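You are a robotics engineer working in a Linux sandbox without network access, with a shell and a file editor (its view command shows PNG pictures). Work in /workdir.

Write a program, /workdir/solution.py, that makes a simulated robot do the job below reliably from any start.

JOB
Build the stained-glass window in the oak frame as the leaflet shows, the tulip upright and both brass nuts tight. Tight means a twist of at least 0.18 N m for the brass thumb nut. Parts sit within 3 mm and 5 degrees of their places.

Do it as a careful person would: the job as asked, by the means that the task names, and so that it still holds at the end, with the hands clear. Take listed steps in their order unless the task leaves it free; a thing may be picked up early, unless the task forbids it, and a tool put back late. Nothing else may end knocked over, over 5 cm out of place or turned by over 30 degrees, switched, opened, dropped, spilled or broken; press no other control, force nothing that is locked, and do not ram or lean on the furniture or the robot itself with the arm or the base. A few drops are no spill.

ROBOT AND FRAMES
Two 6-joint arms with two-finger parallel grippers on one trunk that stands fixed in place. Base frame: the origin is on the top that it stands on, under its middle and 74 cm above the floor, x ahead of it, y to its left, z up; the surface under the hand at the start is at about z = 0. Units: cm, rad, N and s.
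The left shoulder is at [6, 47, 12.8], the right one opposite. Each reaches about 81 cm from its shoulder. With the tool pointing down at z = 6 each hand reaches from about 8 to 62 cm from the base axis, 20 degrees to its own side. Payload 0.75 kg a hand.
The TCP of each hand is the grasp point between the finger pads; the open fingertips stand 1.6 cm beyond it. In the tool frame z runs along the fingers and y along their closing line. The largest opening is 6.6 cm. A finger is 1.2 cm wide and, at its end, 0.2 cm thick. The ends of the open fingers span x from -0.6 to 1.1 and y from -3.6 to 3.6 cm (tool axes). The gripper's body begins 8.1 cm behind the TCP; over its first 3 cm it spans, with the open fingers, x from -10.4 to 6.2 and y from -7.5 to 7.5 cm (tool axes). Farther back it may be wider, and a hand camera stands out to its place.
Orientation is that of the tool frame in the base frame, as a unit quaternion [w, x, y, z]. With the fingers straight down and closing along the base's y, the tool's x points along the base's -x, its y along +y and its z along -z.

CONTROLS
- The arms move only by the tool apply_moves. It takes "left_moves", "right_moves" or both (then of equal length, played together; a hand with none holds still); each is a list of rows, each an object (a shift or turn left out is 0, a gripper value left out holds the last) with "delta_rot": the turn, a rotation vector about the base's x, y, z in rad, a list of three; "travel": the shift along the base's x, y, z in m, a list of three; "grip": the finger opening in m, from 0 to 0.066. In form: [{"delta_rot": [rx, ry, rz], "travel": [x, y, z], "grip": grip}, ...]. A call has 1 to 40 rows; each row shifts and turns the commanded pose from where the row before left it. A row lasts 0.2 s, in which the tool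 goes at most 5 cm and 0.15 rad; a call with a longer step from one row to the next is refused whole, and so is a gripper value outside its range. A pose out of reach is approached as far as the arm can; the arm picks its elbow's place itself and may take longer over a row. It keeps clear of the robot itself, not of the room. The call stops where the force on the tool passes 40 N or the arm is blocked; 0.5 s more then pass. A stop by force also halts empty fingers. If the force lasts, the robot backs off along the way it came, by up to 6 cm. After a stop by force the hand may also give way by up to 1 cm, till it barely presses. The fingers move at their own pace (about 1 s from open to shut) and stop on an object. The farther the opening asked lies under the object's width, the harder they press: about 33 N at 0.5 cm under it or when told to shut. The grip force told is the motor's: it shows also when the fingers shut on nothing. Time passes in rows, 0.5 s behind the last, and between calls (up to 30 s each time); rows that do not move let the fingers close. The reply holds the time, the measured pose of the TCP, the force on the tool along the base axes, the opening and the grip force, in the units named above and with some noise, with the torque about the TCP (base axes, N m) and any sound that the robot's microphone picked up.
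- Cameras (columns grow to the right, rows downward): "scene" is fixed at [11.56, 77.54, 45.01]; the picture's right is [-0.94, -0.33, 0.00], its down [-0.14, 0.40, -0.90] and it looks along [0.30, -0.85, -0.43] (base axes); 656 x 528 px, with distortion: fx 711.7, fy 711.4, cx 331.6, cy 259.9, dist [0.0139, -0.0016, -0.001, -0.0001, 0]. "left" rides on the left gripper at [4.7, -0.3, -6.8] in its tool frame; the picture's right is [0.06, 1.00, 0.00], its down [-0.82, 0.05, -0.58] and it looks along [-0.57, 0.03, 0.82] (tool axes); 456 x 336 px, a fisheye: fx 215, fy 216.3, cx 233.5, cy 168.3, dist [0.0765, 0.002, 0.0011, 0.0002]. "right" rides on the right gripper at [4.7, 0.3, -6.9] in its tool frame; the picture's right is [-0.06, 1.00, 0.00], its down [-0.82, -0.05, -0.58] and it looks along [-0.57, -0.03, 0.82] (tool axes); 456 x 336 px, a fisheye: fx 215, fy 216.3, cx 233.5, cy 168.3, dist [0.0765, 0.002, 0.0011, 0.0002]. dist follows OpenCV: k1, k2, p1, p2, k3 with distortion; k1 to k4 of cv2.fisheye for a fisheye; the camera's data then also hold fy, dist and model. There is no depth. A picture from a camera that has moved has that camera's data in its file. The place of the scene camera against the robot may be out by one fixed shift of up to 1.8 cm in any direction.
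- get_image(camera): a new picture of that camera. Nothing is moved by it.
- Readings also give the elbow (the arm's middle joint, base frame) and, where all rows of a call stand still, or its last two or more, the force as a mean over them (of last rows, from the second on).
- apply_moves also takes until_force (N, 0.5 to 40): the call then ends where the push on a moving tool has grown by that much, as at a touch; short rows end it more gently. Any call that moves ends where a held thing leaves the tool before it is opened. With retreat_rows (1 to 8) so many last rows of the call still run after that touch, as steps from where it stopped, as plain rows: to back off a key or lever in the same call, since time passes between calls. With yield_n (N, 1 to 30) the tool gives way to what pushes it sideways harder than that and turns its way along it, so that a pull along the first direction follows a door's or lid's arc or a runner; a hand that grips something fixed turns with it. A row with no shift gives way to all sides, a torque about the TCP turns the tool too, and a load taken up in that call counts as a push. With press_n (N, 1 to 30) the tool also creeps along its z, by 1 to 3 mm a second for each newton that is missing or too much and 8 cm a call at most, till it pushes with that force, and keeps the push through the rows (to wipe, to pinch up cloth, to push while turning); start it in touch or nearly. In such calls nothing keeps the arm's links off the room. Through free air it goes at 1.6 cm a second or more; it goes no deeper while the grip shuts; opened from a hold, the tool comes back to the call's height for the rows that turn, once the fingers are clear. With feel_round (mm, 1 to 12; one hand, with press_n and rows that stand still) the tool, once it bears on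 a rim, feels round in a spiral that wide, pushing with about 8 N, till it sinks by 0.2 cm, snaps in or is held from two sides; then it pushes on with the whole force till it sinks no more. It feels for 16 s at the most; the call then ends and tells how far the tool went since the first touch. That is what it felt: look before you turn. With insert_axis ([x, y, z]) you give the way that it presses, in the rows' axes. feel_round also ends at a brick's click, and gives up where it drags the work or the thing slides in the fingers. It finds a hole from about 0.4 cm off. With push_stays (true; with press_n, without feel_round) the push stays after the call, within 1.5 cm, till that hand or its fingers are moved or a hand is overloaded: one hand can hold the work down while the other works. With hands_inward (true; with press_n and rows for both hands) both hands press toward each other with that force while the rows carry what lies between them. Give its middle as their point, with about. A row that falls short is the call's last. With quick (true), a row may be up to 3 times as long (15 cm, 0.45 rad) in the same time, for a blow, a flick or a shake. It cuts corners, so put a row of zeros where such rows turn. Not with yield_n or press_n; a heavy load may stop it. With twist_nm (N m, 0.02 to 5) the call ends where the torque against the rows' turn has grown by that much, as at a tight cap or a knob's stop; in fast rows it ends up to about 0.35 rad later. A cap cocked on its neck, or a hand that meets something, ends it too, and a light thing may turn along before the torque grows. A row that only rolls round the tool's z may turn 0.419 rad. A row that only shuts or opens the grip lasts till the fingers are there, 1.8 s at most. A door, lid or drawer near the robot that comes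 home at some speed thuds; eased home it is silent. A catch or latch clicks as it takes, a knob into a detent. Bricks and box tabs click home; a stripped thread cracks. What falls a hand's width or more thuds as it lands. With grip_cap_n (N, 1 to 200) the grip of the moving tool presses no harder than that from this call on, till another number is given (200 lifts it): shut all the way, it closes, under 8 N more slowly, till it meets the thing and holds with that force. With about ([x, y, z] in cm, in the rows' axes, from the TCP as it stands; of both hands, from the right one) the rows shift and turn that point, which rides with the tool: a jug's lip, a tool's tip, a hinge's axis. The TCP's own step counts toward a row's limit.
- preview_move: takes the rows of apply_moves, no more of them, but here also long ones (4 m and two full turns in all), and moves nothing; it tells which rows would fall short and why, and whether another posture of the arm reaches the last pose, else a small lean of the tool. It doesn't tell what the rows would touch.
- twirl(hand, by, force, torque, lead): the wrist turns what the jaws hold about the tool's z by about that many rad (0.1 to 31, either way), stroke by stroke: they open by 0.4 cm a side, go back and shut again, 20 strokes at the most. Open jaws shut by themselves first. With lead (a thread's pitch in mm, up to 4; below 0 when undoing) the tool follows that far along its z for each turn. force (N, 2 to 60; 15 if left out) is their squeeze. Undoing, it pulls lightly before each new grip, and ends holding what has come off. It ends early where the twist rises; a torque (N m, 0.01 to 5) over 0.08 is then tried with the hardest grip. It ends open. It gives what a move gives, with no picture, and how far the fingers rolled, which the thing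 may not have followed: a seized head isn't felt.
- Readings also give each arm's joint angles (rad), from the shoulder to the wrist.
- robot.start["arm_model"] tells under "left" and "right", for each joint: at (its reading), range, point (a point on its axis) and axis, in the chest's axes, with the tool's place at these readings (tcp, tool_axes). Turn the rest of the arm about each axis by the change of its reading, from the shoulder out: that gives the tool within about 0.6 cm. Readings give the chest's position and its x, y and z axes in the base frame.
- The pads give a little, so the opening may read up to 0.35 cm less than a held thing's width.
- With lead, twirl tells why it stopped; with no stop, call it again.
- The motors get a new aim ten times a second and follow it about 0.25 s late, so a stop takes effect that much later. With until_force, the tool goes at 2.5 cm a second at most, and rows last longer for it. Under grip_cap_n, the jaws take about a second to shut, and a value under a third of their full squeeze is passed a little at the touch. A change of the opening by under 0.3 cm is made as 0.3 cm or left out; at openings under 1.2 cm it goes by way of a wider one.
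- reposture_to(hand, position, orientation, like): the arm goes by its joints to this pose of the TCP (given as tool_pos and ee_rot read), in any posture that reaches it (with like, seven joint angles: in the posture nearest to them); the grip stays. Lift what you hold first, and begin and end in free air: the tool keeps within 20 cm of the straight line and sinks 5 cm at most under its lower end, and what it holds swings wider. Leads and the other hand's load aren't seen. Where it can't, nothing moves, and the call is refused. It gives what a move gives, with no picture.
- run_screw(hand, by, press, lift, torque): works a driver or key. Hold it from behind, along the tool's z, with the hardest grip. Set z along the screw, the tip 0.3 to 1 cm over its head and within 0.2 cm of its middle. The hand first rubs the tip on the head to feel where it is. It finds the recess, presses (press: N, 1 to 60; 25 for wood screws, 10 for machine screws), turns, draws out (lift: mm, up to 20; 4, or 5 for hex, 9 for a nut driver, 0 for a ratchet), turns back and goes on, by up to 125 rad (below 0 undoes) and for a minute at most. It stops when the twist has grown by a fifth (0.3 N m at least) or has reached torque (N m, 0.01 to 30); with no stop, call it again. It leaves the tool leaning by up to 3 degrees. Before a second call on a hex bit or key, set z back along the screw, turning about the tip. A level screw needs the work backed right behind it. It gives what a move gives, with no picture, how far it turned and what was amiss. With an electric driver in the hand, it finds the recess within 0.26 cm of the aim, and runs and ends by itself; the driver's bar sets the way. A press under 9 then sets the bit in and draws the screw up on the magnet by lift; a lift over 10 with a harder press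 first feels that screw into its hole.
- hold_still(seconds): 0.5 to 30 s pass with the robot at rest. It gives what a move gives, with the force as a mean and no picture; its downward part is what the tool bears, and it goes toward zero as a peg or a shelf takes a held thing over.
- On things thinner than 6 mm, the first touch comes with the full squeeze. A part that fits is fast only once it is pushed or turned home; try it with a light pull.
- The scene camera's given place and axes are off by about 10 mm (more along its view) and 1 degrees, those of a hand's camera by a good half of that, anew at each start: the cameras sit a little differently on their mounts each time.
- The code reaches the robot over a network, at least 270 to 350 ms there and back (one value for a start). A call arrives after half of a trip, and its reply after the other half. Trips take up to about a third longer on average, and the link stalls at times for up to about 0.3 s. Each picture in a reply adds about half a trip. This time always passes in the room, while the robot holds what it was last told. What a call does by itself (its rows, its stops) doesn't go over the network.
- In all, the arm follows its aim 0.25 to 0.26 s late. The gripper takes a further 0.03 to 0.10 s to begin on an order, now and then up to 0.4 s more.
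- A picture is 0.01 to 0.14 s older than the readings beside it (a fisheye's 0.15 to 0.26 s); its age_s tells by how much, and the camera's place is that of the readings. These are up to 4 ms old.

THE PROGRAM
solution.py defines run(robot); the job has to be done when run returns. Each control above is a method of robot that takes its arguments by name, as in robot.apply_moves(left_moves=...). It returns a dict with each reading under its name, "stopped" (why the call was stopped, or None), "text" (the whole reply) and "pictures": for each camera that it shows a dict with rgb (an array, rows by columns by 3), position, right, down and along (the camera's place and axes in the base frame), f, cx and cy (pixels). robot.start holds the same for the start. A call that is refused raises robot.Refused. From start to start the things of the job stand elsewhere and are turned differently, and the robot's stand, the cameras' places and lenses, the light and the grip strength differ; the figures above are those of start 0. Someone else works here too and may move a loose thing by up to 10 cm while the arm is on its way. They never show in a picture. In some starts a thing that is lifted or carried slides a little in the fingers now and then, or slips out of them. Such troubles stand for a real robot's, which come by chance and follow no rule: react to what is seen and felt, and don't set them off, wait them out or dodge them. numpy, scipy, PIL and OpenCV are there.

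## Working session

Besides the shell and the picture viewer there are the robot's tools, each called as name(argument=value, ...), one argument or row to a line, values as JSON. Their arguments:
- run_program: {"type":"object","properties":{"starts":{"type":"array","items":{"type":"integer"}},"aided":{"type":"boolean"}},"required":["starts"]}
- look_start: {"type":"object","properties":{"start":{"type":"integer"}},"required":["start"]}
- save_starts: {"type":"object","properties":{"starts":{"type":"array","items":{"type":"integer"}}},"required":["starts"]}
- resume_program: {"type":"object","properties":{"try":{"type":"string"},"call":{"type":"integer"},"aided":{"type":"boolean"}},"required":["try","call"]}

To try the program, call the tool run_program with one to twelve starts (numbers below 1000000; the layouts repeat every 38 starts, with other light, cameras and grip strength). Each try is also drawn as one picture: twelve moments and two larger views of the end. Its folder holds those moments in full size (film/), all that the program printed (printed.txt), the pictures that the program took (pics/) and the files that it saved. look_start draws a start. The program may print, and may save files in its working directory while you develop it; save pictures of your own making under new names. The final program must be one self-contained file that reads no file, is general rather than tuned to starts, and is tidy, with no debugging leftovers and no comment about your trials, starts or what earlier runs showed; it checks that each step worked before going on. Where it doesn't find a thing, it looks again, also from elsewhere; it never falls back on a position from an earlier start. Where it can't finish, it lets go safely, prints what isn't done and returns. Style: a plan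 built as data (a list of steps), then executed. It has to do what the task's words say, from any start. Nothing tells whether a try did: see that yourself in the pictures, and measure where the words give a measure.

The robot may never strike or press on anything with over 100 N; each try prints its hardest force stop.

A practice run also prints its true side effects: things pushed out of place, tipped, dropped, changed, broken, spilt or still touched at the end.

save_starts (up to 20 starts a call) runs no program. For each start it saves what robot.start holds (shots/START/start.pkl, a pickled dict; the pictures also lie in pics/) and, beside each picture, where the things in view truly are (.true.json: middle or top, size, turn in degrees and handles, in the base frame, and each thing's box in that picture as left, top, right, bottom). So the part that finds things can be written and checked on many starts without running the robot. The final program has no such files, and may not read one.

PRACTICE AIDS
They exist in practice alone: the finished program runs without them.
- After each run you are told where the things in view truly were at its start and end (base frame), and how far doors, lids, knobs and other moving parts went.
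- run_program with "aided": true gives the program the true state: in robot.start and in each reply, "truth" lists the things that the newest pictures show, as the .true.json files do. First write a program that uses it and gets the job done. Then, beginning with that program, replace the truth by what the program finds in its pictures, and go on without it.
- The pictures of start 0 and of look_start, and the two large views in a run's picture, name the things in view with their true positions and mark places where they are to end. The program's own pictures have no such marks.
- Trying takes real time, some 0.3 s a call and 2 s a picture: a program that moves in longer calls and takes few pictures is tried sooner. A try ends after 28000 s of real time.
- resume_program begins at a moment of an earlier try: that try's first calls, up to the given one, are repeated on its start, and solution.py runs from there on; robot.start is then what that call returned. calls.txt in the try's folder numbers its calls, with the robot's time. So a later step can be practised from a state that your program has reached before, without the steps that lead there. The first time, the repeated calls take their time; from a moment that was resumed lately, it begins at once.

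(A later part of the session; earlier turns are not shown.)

```bash
cd /workdir && cat src/40_world.py src/45_clear.py src/50_motion.py
```

```text
# ---------------------------------------------------------------- what is known

class Body:
    """Something with a pose against its parent, or against the base, and six places in the filter."""

    def __init__(self, slot, kind=None):
        self.slot, self.kind, self.parent, self.place = slot, kind, None, np.eye(4)
        self.name, self.found, self.built = kind and kind.name, False, False
        self.missing, self.failed_picks, self.home = False, (), None

    def world(self):
        return self.parent.world() @ self.place if self.parent else self.place

    def known(self):
        return self.parent.known() if self.parent else self.found

    def middle(self):
        return carry(self.world(), self.kind.shape.middle)

    def slope(self, size):
        """The twist, in the base frame, that each entry of the filter gives it."""
        result = self.parent.slope(size) if self.parent else np.zeros((6, size))
        result[:, self.slot] += adjoint(self.world())
        return result

    def correct(self, step):
        self.place = self.place @ twisted(step[self.slot])


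class Arm(Body):
    """An arm. Its joints are off their readings by fixed amounts; `place` is the rest of the tool's error."""

    OFFSET_DOUBT = np.diag((np.array([0.6, 0.4, 0.4, 2.3, 2.0, 2.3]) * DEG) ** 2)
    REST_DOUBT = spread(0.13, 0.13, 0.13, 0.2, 0.2, 0.2)

    def __init__(self, world, side, start):
        super().__init__(world.allot(self.REST_DOUBT))
        self.side, self.offset_slot, self.offsets = side, world.allot(self.OFFSET_DOUBT), np.zeros(6)
        self.joints = solve_joints(side, tool_reading(side, start))
        self.command, self.opening = self.joints + slackness(side, self.joints)[0][0], start[side + '_grip_width']
        self.mount = invert(tool_reading(side, start)) @ camera_pose(start['pictures'][side])
        self.camera = Body(world.allot(spread(0.55, 0.55, 0.55, 0.5, 0.5, 0.5)))
        self.camera.parent, self.camera.place = self, self.mount
        self.load = self.grip = self.table = self.other = None
        self.found, self.push = True, 0.0

    def tool_at(self, joints):
        return tool_pose(self.side, joints + self.offsets) @ self.place

    def joints_for(self, tools):
        """The readings at which the tool truly has these poses."""
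        return solve_joints(self.side, tools @ invert(self.place)) - self.offsets

    def world(self):
        return self.tool_at(self.joints)

    def slope(self, size):
        result = super().slope(size)
        result[:, self.offset_slot] = joint_twists(link_poses(self.side, self.joints + self.offsets)[0])
        return result

    def correct(self, step):
        super().correct(step)
        self.offsets = self.offsets + step[self.offset_slot]

    def shapes(self, joints=None):
        """Its links and its hand, for the other arm to see and to keep clear of."""
        links = link_poses(self.side, (self.joints if joints is None else joints) + self.offsets)[0]
        return [(UPPER_SHAPE, links[UPPER]), (FORE_SHAPE, links[FORE]),
                (hand_shape(round(self.opening, 1)), links[TOOL] @ self.place)]


class World:
    """The arms and the things, with one covariance over the errors of them all."""

    def __init__(self, start):
        self.covariance, self.things, self.blanks = np.zeros((0, 0)), [], []
        self.arms = left, right = [Arm(self, side, start) for side in SHOULDERS]
        left.other, right.other = right, left
        self.room = room_shapes() + UNSEEN_THINGS + UNSEEN_LEAFLET

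    def parts(self):
        return self.things + self.arms + [arm.camera for arm in self.arms]

    def allot(self, covariance):
        self.covariance = block_diag(self.covariance, covariance)
        return slice(len(self.covariance) - 6, len(self.covariance))

    def add(self, kind, parent=None, place=np.eye(4), covariance=np.zeros((6, 6))):
        thing = Body(self.allot(covariance), kind)
        thing.parent, thing.place = parent, place
        self.things.append(thing)
        return thing

    def reset(self, thing, parent, place, covariance):
        """Sets a pose anew, forgetting what was known of it."""
        thing.parent, thing.place, thing.found, thing.missing = parent, place, True, False
        self.covariance[thing.slot], self.covariance[:, thing.slot] = 0, 0
        self.loosen(thing, covariance)

    def loosen(self, body, covariance):
        self.covariance[body.slot, body.slot] += covariance

    def slope(self, body, against=None):
        """How the filter's entries move a body against another, as a twist in its own frame."""
        size = len(self.covariance)
        return adjoint(invert(body.world())) @ (body.slope(size) - (against.slope(size) if against else 0))

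    def doubt(self, body, against=None):
        slope = self.slope(body, against)
        return slope @ self.covariance @ slope.T

    def attach(self, thing, parent):
        """Gives a thing another parent where it is."""
        change = np.eye(len(self.covariance))
        change[thing.slot] = self.slope(thing, parent)
        self.covariance = change @ self.covariance @ change.T
        thing.place, thing.parent = (invert(parent.world()) if parent else np.eye(4)) @ thing.world(), parent

    def lose(self, thing):
        """Notes that a thing may lie anywhere below where it was; right over its stand, it may be back in that."""
        self.attach(thing, None)
        if thing.home and norm((thing.home[0].world() @ thing.home[1] - thing.place)[:2] @ np.r_[thing.kind.shape.middle, 1]) < 4:
            self.reset(thing, *thing.home, NUDGED)
        thing.found, thing.missing = False, True

    def relabel(self, thing, twin):
        """Gives a thing other axes, which leave its shape where it is."""
        change = np.eye(len(self.covariance))
        change[thing.slot, thing.slot] = adjoint(invert(twin))
        thing.place, self.covariance = thing.place @ twin, change @ self.covariance @ change.T

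    def arm_moved(self, arm, joints):
        """Takes a new reading; the farther the arm went, the less its last error tells."""
        way = norm(joints - arm.joints)
        kept = np.exp(-way / 6 - (way / 0.8) ** 2)
        arm.joints, arm.place = joints, twisted(kept * twist_of(arm.place))
        self.covariance[arm.slot] *= kept
        self.covariance[:, arm.slot] *= kept
        self.loosen(arm, (1 - kept ** 2) * arm.REST_DOUBT)

    def learn(self, body, camera, seen):
        """Takes in a fit of a body that a camera has seen."""
        relative, total = invert(camera.world()) @ seen.place, np.zeros(len(self.covariance))
        for _ in range(3):
            slope = self.slope(body, camera)
            link = self.covariance @ slope.T
            gain = link @ np.linalg.inv(np.eye(6) + seen.information @ (slope @ link + MODEL_DOUBT))
            miss = twist_of(invert(body.world()) @ camera.world() @ relative) + slope @ total
            step = gain @ (seen.information @ miss + seen.pull) - total
            total += step
            for part in self.parts():
                part.correct(step)
            if np.abs(step).max() < 0.005:
                break
        self.covariance -= gain @ seen.information @ link.T
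        self.covariance = (self.covariance + self.covariance.T) / 2

    def save(self):
        return self.covariance.copy(), [(part, dict(vars(part))) for part in self.parts()]

    def restore(self, state):
        self.covariance = state[0].copy()
        for part, values in state[1]:
            vars(part).update(values)

    def shapes(self, without=()):
        return [(thing.kind.shape, thing.world()) for thing in self.things if thing.known() and thing not in without]

    def obstacles(self, arm):
        return self.room + self.shapes([arm.load]) + arm.other.shapes()


# ---------------------------------------------------------------- keeping clear

UPPER_SHAPE = Shape([box(3.0, 4.5, (0, 25), BLACK), box((-3.0, 9.0), 6.5, (25, 33.5), BLACK)], 1.0)
FORE_SHAPE = Shape([box(3.2, 4.8, (-3, 20), BLACK), box(3.5, 3.8, (20, 33.5), BLACK)], 1.0)
ARM_BALLS = ((UPPER, [(0, 0, 17), (1.5, -3.3, 29.5), (1.5, 3.3, 29.5)], 5.2),
             (FORE, [(0, 0, z) for z in range(0, 31, 5)], 5.6))
ARM_RADII = np.concatenate([[radius] * len(centres) for _, centres, radius in ARM_BALLS])


def fixed_shapes(*solids):
    return [(Shape([solid], 20.0), np.eye(4)) for solid in solids]


TRUNK = [(Shape([lathe([(5.5, 0), (5.5, 90)], BLACK, sides=12)], 1.0), np.eye(4))] + [
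    (Shape([lathe([(10.5, 0), (10.5, 8), (8.5, 16)], BLACK, sides=12)], 1.0), shift(*at[:2])) for at in SHOULDERS.values()]
UNSEEN_THINGS = fixed_shapes(box((12, 80), (-35, 45), (0, 22.5), ANY))
UNSEEN_LEAFLET = fixed_shapes(box((48, 80), (-15, 45), (0, 27), ANY))


def room_shapes(side_wall=-60.0, front_wall=66.0, neighbour=42.0):
    """The table, the two walls, the next kit on the table and the robot's trunk."""
    return fixed_shapes(box(200, 200, (-50, 0), TABLE), box(200, (side_wall - 50, side_wall), 200, ANY),
                        box((front_wall, front_wall + 50), 200, 200, ANY),
                        box((20, 80), (neighbour, 90), (0, 17), ANY)) + TRUNK


def separation(moving, places, fixed, cap):
    """The gap between two shapes, for many poses of the first in the frame of the second."""
    gaps = fixed.gaps(carry(places, moving.corners), cap)
    centres = carry(places, moving.middle[None])[:, 0]
    reach = np.ptp(centres, axis=0) / 2 + norm(moving.half) + cap
    rim = fixed.rim[(np.abs(fixed.rim - (centres.min(0) + centres.max(0)) / 2) < reach).all(1)]
    return np.minimum(gaps, moving.gaps(carry(invert(places), rim), cap)) if len(rim) else gaps


def shape_clearance(moving, places, obstacles, cap):
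    """The gap between a shape and the obstacles, for many poses of it, up to `cap`."""
    gaps, centres = np.full(len(places), float(cap)), carry(places, moving.middle[None])[:, 0]
    for shape, place in obstacles:
        back = invert(place)
        near = (shape.rough_distance(carry(back, centres)) < norm(moving.half) + cap) & (gaps > -0.3)
        if near.any():
            gaps[near] = np.minimum(gaps[near], separation(moving, back @ places[near], shape, cap))
    return gaps


def clearance(arm, joints, obstacles, opening=None, load=None, cap=3.0):
    """The gap between an arm and the obstacles for rows of readings; `load` is a shape and its pose in the hand."""
    links = link_poses(arm.side, joints + arm.offsets)
    balls = np.concatenate([carry(links[:, link], np.array(centres, float)) for link, centres, _ in ARM_BALLS], 1)
    tools, hand = links[:, TOOL] @ arm.place, hand_shape(round(arm.opening if opening is None else opening, 1))
    gaps = np.minimum(shape_clearance(hand, tools, obstacles, cap), wrist_leeway(joints))
    if load:
        gaps = np.minimum(gaps, shape_clearance(load[0], tools @ load[1], obstacles, cap))
    for shape, place in obstacles:
        if norm(place[:2, 3] - SHOULDERS[arm.side][:2]) > 0.01:
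            gaps = np.minimum(gaps, shape.gaps(carry(invert(place), balls), cap, ARM_RADII))
    return gaps


JOINT_REACH = np.array([50.0, 45.0, 40.0, 22.0, 24.0, 12.0])


def way_between(a, b):
    """Roughly how far, in cm, the hand goes between two sets of joint angles."""
    return norm((a - b) * JOINT_REACH)


def find_path(arm, goal, obstacles, load=None, margin=2.5):
    """Joint angles that lead from the arm's posture to the goal, or None; only near its ends the way may pass closer."""
    ends = np.array([arm.joints, goal])
    end_gaps = clearance(arm, ends, obstacles, load=load, cap=margin)
    low, high = joint_limits(arm.side)

    def free_part(a, b):
        """The points from a toward b, as far as they are clear."""
        points = np.linspace(a, b, int(way_between(a, b) / 2.0) + 2)[1:]
        need = np.minimum(margin, (end_gaps - 0.2 + 0.02 * margin ** 2 * way_between(points[:, None], ends)).min(1))
        for first in range(0, len(points), 24):
            part = slice(first, first + 24)
            blocked = clearance(arm, points[part], obstacles, load=load, cap=margin) < need[part] - 1e-6
            if blocked.any():
                return points[:first + blocked.argmax()], False
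        return points, True

    def grow(tree, toward):
        nearest = min(tree, key=lambda branch: way_between(branch[-1], toward))
        points, whole = free_part(nearest[-1], toward)
        if len(points) > 1 or whole:
            tree += [nearest + [point] for point in points[::-1][0 if whole else 1::8][::-1]]
        return whole

    def straighten(path):
        for _ in range(10):
            dense = np.concatenate([np.linspace(a, b, 4, endpoint=False) for a, b in zip(path, path[1:])] + [path[-1:]])
            i, j = np.sort(RANDOM.integers(len(dense), size=2))
            if j // 4 > i // 4 and j % 4 + (j // 4 - i // 4 - 1) and free_part(dense[i], dense[j])[1]:
                path = path[:(i + 3) // 4] + [dense[i], dense[j]] + path[j // 4 + 1:]
        return path

    if free_part(*ends)[1]:
        return list(ends)
    trees = [[ends[0]]], [[ends[1]]]
    for tree, end in zip(trees, ends):
        tool = arm.tool_at(end)
        for way in (-tool[:3, 2], Z):
            for distance in (4, 8, 13):
                grow(tree, arm.joints_for(shift(*way * distance) @ tool).clip(low, high))
    for attempt in range(150):
        side, wide = attempt % 2, min(0.1 + attempt / 60, 1.0)
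        sample = ends[side] + RANDOM.uniform(0, wide) * (ends[1 - side] - ends[side])
        sample += RANDOM.uniform(0.1, 0.9) * np.array([0, -0.8, 0, 0, -0.2, 0]) + RANDOM.normal(0, 0.7 * wide, 6)
        count = len(trees[side])
        grow(trees[side], sample.clip(low, high))
        if len(trees[side]) > count and grow(trees[1 - side], trees[side][-1][-1]):
            return straighten(trees[0][-1] + trees[1][-1][-2::-1])
    return None


# ---------------------------------------------------------------- moving

EMPTY = 0.12


def paced(side, points, step, spin):
    """Points along a dense path of joint angles, one for each row, that start and end gently."""
    tools = link_poses(side, points)[:, TOOL]
    turns = norm(Rotation.from_matrix(tools[1:, :3, :3] @ tools[:-1, :3, :3].swapaxes(1, 2)).as_rotvec())
    effort = np.max([norm(np.diff(tools[:, :3, 3], axis=0)) / step, turns / spin,
                     np.abs(np.diff(points, axis=0)).max(1) / (1.5 * spin)], 0)
    effort = np.r_[0, np.cumsum(effort + 1e-9)]
    speeds = np.r_[0.25, 0.65, np.ones(max(0, int(np.ceil(effort[-1] - 1.8)))), 0.65, 0.25]
    marks = np.cumsum(speeds) / speeds.sum() * effort[-1]
    return np.array([np.interp(marks, effort, column) for column in points.T]).T


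def straight(arm, start, end, count=12):
    """The readings along the straight way between two poses of the tool."""
    return arm.joints_for(np.array([blend(start, end, share) for share in np.linspace(0, 1, count)]))


class Driver:
    """Moves the arms, and makes up for their sag and for the friction in their joints."""

    def __init__(self, robot, world):
        self.robot, self.world, self.stop = robot, world, None

    def take(self, reply):
        for arm in self.world.arms:
            self.world.arm_moved(arm, solve_joints(arm.side, tool_reading(arm.side, reply)))
            arm.opening = reply[arm.side + '_grip_width']
            arm.push = reply.get(arm.side + '_mean force', reply[arm.side + '_ft_force'])[2]
        return reply

    def check_loads(self):
        for arm in self.world.arms:
            if arm.load and arm.opening < EMPTY:
                thing, arm.load = arm.load, None
                self.world.lose(thing)
                raise Trouble(f'the {thing.name} has slipped out of the fingers')

    def play(self, arm, rows, **options):
        """Plays rows, and tells whether they ran to their end."""
        for first in range(0, len(rows), 40):
            try:
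                reply = self.take(self.robot.apply_moves(**{arm.side + '_moves': rows[first:first + 40]}, **options))
            except self.robot.Refused as refusal:
                arm.command = arm.joints + slackness(arm.side, arm.joints)[0][0]
                raise Trouble(f'a move was refused: {refusal}')
            self.stop = reply['stopped'] or ('out of reach' if 'out of reach' in reply['text'] else None)
            if self.stop:
                if arm.load:
                    self.take(self.robot.hold_still(seconds=0.6))
                arm.command = arm.joints + slackness(arm.side, arm.joints)[0][0]
            self.check_loads()
            if self.stop:
                return False
        return True

    def command(self, arm, commands, **options):
        tools = link_poses(arm.side, np.r_[[arm.command], commands])[:, TOOL]
        steps = np.diff(np.round(tools[:, :3, 3] - tools[0, :3, 3], 2), axis=0) / 100
        rows = [{'travel': list(step), 'delta_rot': list(twist_of(b @ invert(a))[3:])}
                for step, a, b in zip(steps, tools, tools[1:])] + [{}, {}]
        arm.command = commands[-1].copy()
        return self.play(arm, rows, **options)

    def follow(self, arm, joints, touching=False, **options):
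        """Leads the readings through these rows of joint angles."""
        start, lead, commands = arm.joints, np.zeros(6), []
        for a, b, sag, friction in zip(np.r_[[start], joints], joints, *slackness(arm.side, joints)):
            lead = np.clip(lead + (b - a) / 0.0015, -1, 1)
            commands.append(b + sag + friction * lead)
        whole = self.command(arm, np.array(commands), **options)
        if whole and not touching:
            self.anchor(arm, lead * (np.abs(lead) == 1) * (np.abs(joints - start).max(0) > 0.004))
        return whole

    def anchor(self, arm, turned):
        """Corrects what is thought to be commanded by where the joints came to rest, given how they last turned."""
        (sag,), (friction,) = slackness(arm.side, arm.joints)
        arm.command += 0.7 * np.abs(turned) * (arm.joints + sag + friction * turned - arm.command)
        arm.command = arm.command.clip(arm.joints + sag - 1.3 * friction, arm.joints + sag + 1.3 * friction)

    def relax(self, arm):
        """Takes the strain off an arm that bears on something."""
        self.follow(arm, np.tile(arm.joints, (2, 1)), touching=True)

    def glide(self, arm, target, step=1.2, **options):
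        """Moves the tool straight to a pose."""
        points = straight(arm, arm.world(), target)
        if joint_room(arm.side, points).min() < -0.06:
            raise Trouble('a pose is out of reach')
        return self.follow(arm, paced(arm.side, within_limits(arm.side, points), step, 0.06 * step), **options)

    def settle(self, arm, target, onward, **options):
        """Brings the tool to a pose such that every joint arrives turning as it will on the way onward."""
        goal = arm.joints_for(target)
        way = arm.joints_for(shift(*onward) @ target) - goal
        if joint_room(arm.side, goal) < -0.03 or np.abs(goal - arm.joints).max() > 1.0:
            raise Trouble('a pose is out of reach')
        before = goal - np.where(way < 0, -1, 1) * np.maximum(np.abs(way), 0.005)
        legs = [paced(arm.side, np.linspace(a, b, 12), 1.2, 0.07) for a, b in ((arm.joints, before), (before, goal))]
        return self.follow(arm, np.concatenate(legs), **options)

    def travel(self, arm, goal):
        """Brings an arm to these readings, round whatever is in the way."""
        load = arm.load and (arm.load.kind.shape, arm.load.place)
        for pace in (1.5, 0.8):
            for margin in (2.5, 1.8, 1.2, 0.7):
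                path = find_path(arm, within_limits(arm.side, goal), self.world.obstacles(arm), load, margin)
                if path:
                    break
            else:
                raise Trouble(f'the {arm.side} arm finds no way')
            legs = [paced(arm.side, np.linspace(a, b, 30), pace * margin, 0.12) for a, b in zip(path, path[1:])]
            if self.follow(arm, np.concatenate(legs)):
                return
        raise Trouble(f'the {arm.side} arm is stopped on its way')

    def park(self, arm):
        outward = np.sign(SHOULDERS[arm.side][1])
        goal = solve_joints(arm.side, shift(30, 42 * outward, 33) @ turn(Z, -0.3 * outward) @ turn(Y, np.pi - 0.3))
        if way_between(arm.joints, goal) > 6:
            self.travel(arm, goal)

    def grip(self, arm, opening):
        if opening == 0 or abs(opening - arm.opening) > 0.1:
            self.play(arm, [{'grip': opening / 100}, {}])
```

```bash
cd /workdir && cat src/55_eyes.py
```

```text
# ---------------------------------------------------------------- looking

LIKE = 0.5


class Ground:
    """The table from above, put together from several views, at some height over whatever things rest on."""

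    CORNER, SIZE = np.array([-8.0, -76.0]), np.array([82.0, 136.0])

    def __init__(self, views, scene, height, material, cell):
        self.cell = cell
        grid = self.CORNER + cell * np.indices((self.SIZE / cell).astype(int)[::-1])[::-1].transpose(1, 2, 0)
        points = np.dstack([grid, support_height(scene, grid.reshape(-1, 2)).reshape(grid.shape[:2]) + height])
        total, self.weight = np.zeros((*grid.shape[:2], 4), np.float32), np.full(grid.shape[:2], 1e-6, np.float32)
        for view in views:
            pixels, sight = view.pixels(points), norm(points - view.pose[:3, 3])
            coarse = 4.0 * np.indices(view.size[::-1] // 4)[::-1].reshape(2, -1).T
            depth = view.cast(view.rays(coarse), view.robot_parts + scene)[0].reshape(view.size[::-1] // 4)
            free = look_up(cv2.erode(depth.astype(np.float32), np.ones((3, 3))), pixels / 4) > sight - 4
            weight = (view.shows(pixels) & free) * (view.pose[2, 3] / sight) ** 2 * (30 / sight) ** 3
            total += weight[..., None] * look_up(np.dstack([view.colours(), view.materials(0)[material]]), pixels)
            self.weight += weight
        total /= self.weight[..., None]
        self.seen, self.points = self.weight > 0.01, points
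        self.suits = np.where(self.seen, total[..., 3] / 255, 0.3).astype(np.float32)
        slopes = gradients(cv2.GaussianBlur(total[..., :3] * np.float32((3, 2, 1)), (0, 0), 0.8))
        inside = cv2.erode(self.seen.astype(np.uint8), np.ones((5, 5)))
        self.edges = [inside * part / (slopes[0] + slopes[2] + 0.05 ** 2) for part in slopes]

    def matches(self, length, width, count, wanted):
        """The poses at which a rectangle of the material suits it best, with their marks."""
        rim = min(0.6 + 0.15 * width, 2.0)
        reach = int((np.hypot(length, width) / 2 + 2 * rim) / self.cell)
        y, x = self.cell * (np.indices((2 * reach + 1,) * 2) - reach)
        angles = np.arange(0, np.pi, np.clip(0.7 * width / length, 3 * DEG, 6 * DEG if length > 3 else 45 * DEG))
        best, heading = np.full(self.suits.shape, -1, np.float32), np.zeros(self.suits.shape)
        for angle in angles:
            cos, sin = np.cos(angle), np.sin(angle)
            u, v = np.abs(cos * x + sin * y) - length / 2, np.abs(cos * y - sin * x) - width / 2
            out = np.maximum(u, v)
            inside, ring, band = out < 0, (out > 0.3 * rim) & (out < 1.3 * rim), np.exp(-(out / (0.35 * rim)) ** 2)
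            nx, ny = np.where(u > v, cos, -sin), np.where(u > v, sin, cos)
            kernels = [inside / inside.sum() - 0.6 * ring / ring.sum()]
            kernels += [0.8 * band / band.sum() * part for part in (nx * nx - 0.3, 2 * nx * ny, ny * ny - 0.3)]
            marks = sum(cv2.filter2D(layer, -1, kernel.astype(np.float32))
                        for layer, kernel in zip([self.suits] + self.edges, kernels))
            heading[marks > best] = angle
            best = np.maximum(best, marks)
        best[~wanted(self.points)] = -1
        for _ in range(count):
            at = np.unravel_index(best.argmax(), best.shape)
            yield best[at], shift(*self.points[at][:2]) @ turn(Z, heading[at])
            best[norm(self.points[..., :2] - self.points[at][:2]) < 1.0 + 0.25 * length] = -1


class Face:
    """A pane's plane, put together from several views, in which its motif is looked for up to `reach` away."""

    CELL = 0.2

    def __init__(self, views, scene, place, reach):
        self.middle, self.reach = place @ shift(z=PANE_HEIGHT / 2), reach
        self.x, self.z = self.square(reach + 5)
        total, weight = np.zeros((*self.x.shape, 2), np.float32), np.full(self.x.shape, 1e-12, np.float32)
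        for view in views:
            off_face = carry(invert(self.middle), view.pose[:3, 3])[1]
            points = carry(self.middle, np.dstack([self.x, np.full(self.x.shape, 0.2 * np.sign(off_face)), self.z]))
            pixels, sight = view.pixels(points), norm(points - view.pose[:3, 3])
            free = view.shows(pixels) & (abs(off_face) > 0.15 * sight)
            free[free] = view.cast(unit(points[free] - view.pose[:3, 3]), scene + view.robot_parts)[0] > sight[free] - 0.3
            share = free * (20 * abs(off_face) / sight ** 2) ** 3
            total += share[..., None] * look_up(view.colours(), pixels)[..., :2]
            weight += share
        self.colours, self.seen = total / weight[..., None], np.float32(weight > 1e-9)

    def square(self, half):
        steps = self.CELL * np.arange(-round(half / self.CELL), round(half / self.CELL) + 1)
        return np.meshgrid(steps, steps)

    def find(self, name, angles=(0.0,)):
        """How well the pane's motif suits the best of the poses in the plane, up to 1, and that pose."""
        ground, motif, blobs = MOTIFS[name]
        step = np.subtract(motif, ground)
        share = (self.colours - ground) @ step / (step @ step)
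        foreign = norm(self.colours - ground - share.clip(-0.3, 1.3)[..., None] * step) / norm(step)
        side = np.float32(np.clip(3 * share - 1.5, -1, 1) * np.exp(-(foreign / 0.35) ** 2)) * self.seen
        (across, up), best = self.square(5), (-1.0, None)
        for angle in angles:
            x, z = np.abs(np.cos(angle) * across - np.sin(angle) * up), np.sin(angle) * across + np.cos(angle) * up
            inside, z = (x < PANE_WIDTH / 2) & (np.abs(z) < PANE_HEIGHT / 2), z + PANE_HEIGHT / 2
            drawn = np.any([np.abs((x - cx - shear * (z - cz)) / wide) ** power + np.abs((z - cz) / high) ** power < 1
                            for cx, cz, wide, high, power, shear in blobs], 0)
            marks = 0
            for sign, zone in ((0.5, inside & drawn), (-0.5, inside & ~drawn)):
                total, seen = (cv2.filter2D(layer, -1, np.float32(zone / zone.sum())) for layer in (side, self.seen))
                marks = marks + sign * total / (0.8 * np.maximum(seen, 0.4) + 0.2)
            marks[np.hypot(self.x, self.z) > self.reach + 0.01] = -1
            at = np.unravel_index(marks.argmax(), marks.shape)
            place = self.middle @ shift(self.x[at], 0, self.z[at]) @ turn(Y, angle) @ shift(z=-PANE_HEIGHT / 2)
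            best = max(best, (marks[at], place), key=lambda entry: entry[0])
        return best


def support_height(scene, spots):
    """The height of the table, or of the board or base on it, under these spots."""
    height = np.zeros(len(spots))
    for shape, place in scene:
        for kind in STANDS:
            if shape is kind.shape:
                length, width, top = kind.rests[0].footprint
                local = carry(invert(place), np.c_[spots, height])[:, :2]
                height[(np.abs(local) < (length / 2, width / 2)).all(1)] = top
    return height


def propped(shape, place, scene):
    """The pose that a thing takes if it is let down there onto the table and onto the low things on it."""
    middle, points, zenith = carry(place, shape.middle), carry(place, shape.rim), np.r_[place[:2, 3], 300.0]
    rays = unit(points * (1, 1, 0) - zenith)
    depth = zenith[2] / -rays[:, 2]
    for other, at in scene:
        which, hit, _ = other.cast(carry(invert(at), zenith), rays @ at[:3, :3], depth)
        depth[which] = hit
    ground = zenith[2] + depth * rays[:, 2]
    slopes = 0.02 * (np.indices((41, 41)).reshape(2, -1).T - 20)
    lifts = (np.where(ground < 4, ground, 0) - points[:, 2] - slopes @ (points - middle)[:, :2].T).max(1)
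    best = (lifts + 0.5 * norm(slopes)).argmin()
    return shift(*middle + lifts[best] * Z) @ turn(np.cross(np.r_[slopes[best], 0], Z), 1.0) @ shift(*-middle) @ place


def in_sight(eye, points, scene):
    """The share of the points that nothing hides from there."""
    rays, hidden = unit(points - eye), np.zeros(len(points), bool)
    for shape, place in scene:
        hidden[shape.cast(carry(invert(place), eye), rays @ place[:3, :3], norm(points - eye) - 1.5)[0]] = True
    return 1 - hidden.mean()


class Eyes:
    """Takes pictures and brings what they show into the filter."""

    def __init__(self, robot, world, driver):
        self.robot, self.world, self.driver = robot, world, driver

    def snap(self, arm, picture=None):
        picture = picture or self.robot.get_image(camera=arm.side)['pictures'][arm.side]
        self.world.arm_moved(arm, solve_joints(arm.side, camera_pose(picture) @ invert(arm.mount)))
        arm.table = table_colour(picture['rgb'], arm.table)
        view = View(picture, arm.table)
        view.arm, view.joints, view.opening, view.other = arm, arm.joints, arm.opening, arm.other.shapes()
        return self.aim(view)

    def aim(self, view):
        """Gives a view the pose that is now thought right for it."""
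        tool = view.arm.tool_at(view.joints)
        view.pose = tool @ view.arm.camera.place
        view.robot_parts = [(finger_shape(round(view.opening, 1)), tool)] + view.other + TRUNK
        return view

    @contextlib.contextmanager
    def back_at(self, view):
        """Lets the filter go back to the posture in which a view was taken."""
        now = view.arm.joints
        self.world.arm_moved(view.arm, view.joints)
        yield self.aim(view)
        self.world.arm_moved(view.arm, now)

    def measure_fingers(self, view):
        """Learns from the fingers' outline how the camera sits on its mount."""
        arm = view.arm
        with self.back_at(view):
            view.robot_parts = []
            seen = fit([view], finger_shape(round(view.opening, 2)), arm.world(), self.world.doubt(arm, arm.camera), [],
                       lambda points: points[:, 2] > -2.3)
            if seen.quality > 0.6:
                self.world.learn(arm, arm.camera, seen._replace(information=seen.information / 3, pull=seen.pull / 3))
        return seen

    def measure(self, view, thing, enough=0.45):
        """Fits a thing to a view, and learns from that if it suits."""
        with self.back_at(view):
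            seen = fit([view], thing.kind.shape, thing.world(), self.world.doubt(thing, view.arm.camera),
                       self.world.shapes([thing]))
            if seen.quality > enough and seen.amount > 6:
                self.world.learn(thing, view.arm.camera, seen)
        return seen

    def follow(self, view, thing, doubts, enough=0.45):
        """Fits a thing that may have shifted by one of these covariances; a wider one has to suit clearly better."""
        before, best, after = self.world.save(), None, None
        for doubt in doubts:
            needed = max(best.quality + 0.08, enough + 0.1) if best else enough
            self.world.restore(before)
            self.world.loosen(thing, doubt)
            seen = self.measure(view, thing, needed)
            if best is None or seen.quality > needed and seen.amount > 6:
                best, after = seen, self.world.save()
            if best.quality > 0.72 or best.amount <= 6:
                break
        self.world.restore(after)
        return best

    def face(self, views, pane, place, reach):
        return Face(list(map(self.aim, views)), self.world.shapes([pane]), place, reach)

    def slide_of(self, view, strip):
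        """How far a long strip has slid along itself, by where its long edges are seen to end."""
        outline = Outline(self.aim(view), ENDLESS, strip.world(), self.world.shapes([strip]))
        if len(outline.points) < 10:
            return 0.0
        support = outline.weight * (agreement(*outline.measure(strip.world(), 2.0)[:2]) - 0.4)
        slides = np.arange(-20, 21) * 0.25
        covered = np.abs(outline.points[:, 2] - LONG_LENGTH / 2 - slides[:, None]) < LONG_LENGTH / 2
        marks = covered @ support - (0.9 + 0.4 * np.abs(slides)) * (slides != 0)
        return slides[marks.argmax()]

    def shown(self, view, thing):
        """How much of a thing's edges a view should show."""
        return Outline(self.aim(view), thing.kind.shape, thing.world(), self.world.shapes([thing])).weight.sum()

    def best_views(self, views, thing, count):
        amounts = [self.shown(view, thing) for view in views]
        return [views[i] for i in np.argsort(amounts)[::-1][:count] if amounts[i] > 6]

    def try_out(self, thing, parent, place, covariance, views):
        """Supposes a thing to be about there. Gives how well the views bear that out, and the filter after them."""
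        before = self.world.save()
        self.world.reset(thing, parent, place, covariance)
        fits = []
        for view in self.best_views(views, thing, 3):
            fits.append(self.measure(view, thing, 0.3))
            if fits[0].quality < 0.3:
                break
        quality = sum(seen.quality * seen.amount for seen in fits) / (sum(seen.amount for seen in fits) + 10)
        if thing.kind is PANE:
            quality = 0.4 * quality + 0.6 * self.face(views, thing, thing.world(), 0.2).find(thing.name)[0]
        others = self.world.shapes([thing] + [other for other in self.world.things if other.parent is thing])
        overlap = thing.kind.shape.overlap(thing.world(), others + TRUNK)
        after = self.world.save()
        self.world.restore(before)
        return quality - overlap, after

    def suppose(self, thing, place, views, rests, good=0.72):
        """Tries the ways in which a thing may rest about there; gives the best mark and the filter after it."""
        best, guesses = (-1.0, None), [(place @ rest.place, rest, rest.doubt) for rest in rests]
        for guess, rest, _ in guesses[:] if rests[-1].rarity == FALLEN and thing.kind is not NUT else ():
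            leaning = propped(thing.kind.shape, guess, self.world.shapes([thing]))
            if np.abs(carry(leaning, thing.kind.shape.corners) - carry(guess, thing.kind.shape.corners)).max() > 0.4:
                guesses.append((leaning, rest, PROPPED))
        for guess, rest, doubt in guesses:
            to_thing = adjoint(invert(rest.place))
            quality, state = self.try_out(thing, None, guess, to_thing @ doubt @ to_thing.T, views)
            best = max(best, (quality - rest.rarity, state), key=lambda entry: entry[0])
            if best[0] > good:
                break
        return best

    def on_table(self, spots):
        """Which of these spots lie on the part of the table that belongs to the job."""
        inside = [shape.rough_distance(spots) > 1.0 for shape, _ in self.world.room[1:4]]
        inside += [norm(spots[..., :2] - at[:2]) > 10 for at in SHOULDERS.values()]
        return np.all(inside, 0) & (spots[..., 0] > -4) & (spots[..., 1] < 42)

    def candidates(self, kind, count, views, wanted, fallen):
        """Places where things of a kind may rest, each with its mark and its ways of resting.

        A place counts for less where a close look has found nothing.
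        """
        scene, rests = self.world.shapes(), [rest for rest in kind.rests if fallen or rest.rarity < FALLEN]
        taken = [thing.middle()[:2] for thing in self.world.things if thing.kind is kind and thing.known()]
        length, width, height = rests[0].footprint
        ground = Ground(list(map(self.aim, views)), scene, height, kind.material, 0.25 if width < 3 else 0.5)
        highest = 0 if kind in STANDS else BASE_TOP if fallen and kind.material != OAK else BOARD_TOP
        for mark, place in ground.matches(length, width, count + 3, lambda spots: self.on_table(spots) & wanted(spots)):
            place[2, 3] = support_height(scene, place[None, :2, 3])[0]
            if place[2, 3] <= highest and all(norm(place[:2, 3] - spot) > 2 for spot in taken):
                yield mark - 0.12 * sum(norm(place[:2, 3] - spot[:2]) < 3 for spot in self.world.blanks), place, rests

    def find(self, things, views, wanted=lambda spots: True, fallen=False):
        """Looks for things of one kind in the views, and tells whether all were found."""
        for thing in things:
            thing.parent, thing.found = None, False
        spots = sorted(self.candidates(things[0].kind, len(things), views, wanted, fallen), key=lambda spot: -spot[0])
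        for thing in things:
            best = 1.1, None, None
            for number, (mark, place, rests) in enumerate(spots):
                if mark + 0.33 < best[0]:
                    break
                quality, state = self.suppose(thing, place, views, rests)
                if quality > 0.3 and mark + quality / 2 > best[0]:
                    best = mark + quality / 2, state, number
            if best[1] is None:
                return False
            self.world.restore(best[1])
            del spots[best[2]]
        return True

    def find_pane(self, pane, views, centre, radius):
        """Looks by its motif for a pane that lies within a circle, and tells whether it was found."""
        finds = [self.face(views, pane, shift(*centre[:2], height) @ PANE.rests[0].place, radius)
                 .find(pane.name, np.arange(0, 360, 10) * DEG) for height in np.arange(0, BASE_TOP, 1.1)]
        place, best = max(finds, key=lambda find: find[0])[1], (LIKE, None)
        leaning = propped(PANE.shape, place, self.world.shapes([pane]))
        for guess, doubt in ((leaning, spread(0.3, 0.1, 0.3, 2, 4, 2)), (place, spread(0.4, 0.7, 0.4, 12, 4, 12))):
            middle = adjoint(shift(z=PANE_HEIGHT / 2))
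            quality, state = self.try_out(pane, None, guess, middle @ doubt @ middle.T, views)
            best = max(best, (quality - FALLEN * (guess is place), state), key=lambda entry: entry[0])
        if best[1]:
            self.world.restore(best[1])
        return bool(best[1])

    def face_colours(self, pane, views):
        """The colours over a pane's face, and the heights at which they lie."""
        grid = np.array(list(itertools.product(np.linspace(-2.6, 2.6, 12), [0], np.linspace(1.4, 6.2, 14))))
        total, weight = np.zeros(grid.shape), np.zeros(len(grid))
        for view in map(self.aim, views):
            off_face = carry(invert(pane.world()), view.pose[:3, 3])[1]
            points = carry(pane.world(), grid + 0.2 * np.sign(off_face) * Y)
            pixels, sight = view.pixels(points), norm(points - view.pose[:3, 3])
            free = view.cast(view.rays(pixels), self.world.shapes() + view.robot_parts)[0] > sight - 0.3
            share = (free & view.shows(pixels)) * (abs(off_face) / sight ** 2) ** 3
            total += share[:, None] * look_up(view.colours(), pixels[None])[0]
            weight += share
        return total[weight > 0, :2] / weight[weight > 0, None], grid[weight > 0, 2]

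    def stances(self, arm, target, distance, rise, count=3000):
        """Random readings at which the camera shows a point above its fingers, and its poses there."""
        heading, rise = RANDOM.uniform(0, 2 * np.pi, count), RANDOM.uniform(*rise, count) * DEG
        back = np.c_[np.cos(heading) * np.cos(rise), np.sin(heading) * np.cos(rise), np.sin(rise)]
        right = unit(np.cross(-back, Z))
        angles = np.c_[RANDOM.uniform(-np.pi, np.pi, count), RANDOM.uniform(-24, -14, count) * DEG]
        axes = np.stack([right, np.cross(-back, right), -back], -1) @ Rotation.from_euler('ZX', angles).as_matrix()
        cameras = poses(axes, target + back * RANDOM.uniform(*distance, (count, 1)))
        joints = arm.joints_for(cameras @ invert(arm.camera.place))
        usable = joint_room(arm.side, joints) > 0.1
        return joints[usable], cameras[usable]

    def go_to_see(self, arm, points, distance, rise, dislike, scene, earlier=(), keep_off=()):
        """Takes the camera to where it sees these points, if it can, and otherwise than in the earlier views.

        `dislike` rates the directions from the points to the camera.
        """
        target = np.mean(points, 0)
        joints, cameras = self.stances(arm, target, distance, rise)
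        places, sights = cameras[:, :3, 3], unit(carry(invert(cameras), np.array(points)))
        backs = unit(places - target)
        cost = 0.5 * norm(places - target) + 0.08 * way_between(joints, arm.joints) + dislike(backs)
        cost += 10 * (np.abs(sights[..., 1] + 0.3) > 0.28).mean(1)
        cost += sum(30 * np.maximum(backs @ unit(view.pose[:3, 3] - target) - 0.6, 0) for view in earlier)
        order = np.argsort(cost)[:600]
        obstacles = self.world.obstacles(arm) + list(keep_off)
        scene = scene + TRUNK + arm.other.shapes()
        failures = 0
        for batch in np.array_split(order, 10):
            for index in batch[clearance(arm, joints[batch], obstacles) > 2.4] if len(batch) else ():
                if in_sight(places[index], points, scene) > 0.6:
                    try:
                        self.driver.travel(arm, joints[index])
                        return True
                    except Trouble:
                        failures += 1
                        if failures > 2:
                            return False
        return False

    def view_of(self, points, distance, rise, dislike, scene, earlier=()):
        """A view of these points by the nearest hand that gets to see them; or None."""
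        for arm in sorted(self.world.arms, key=lambda arm: norm(np.mean(points, 0) - SHOULDERS[arm.side])):
            if not arm.load:
                self.driver.park(arm.other)
                self.driver.grip(arm, WIDEST)
                if self.go_to_see(arm, points, distance, rise, dislike, scene, earlier):
                    return self.snap(arm)
        return None
```

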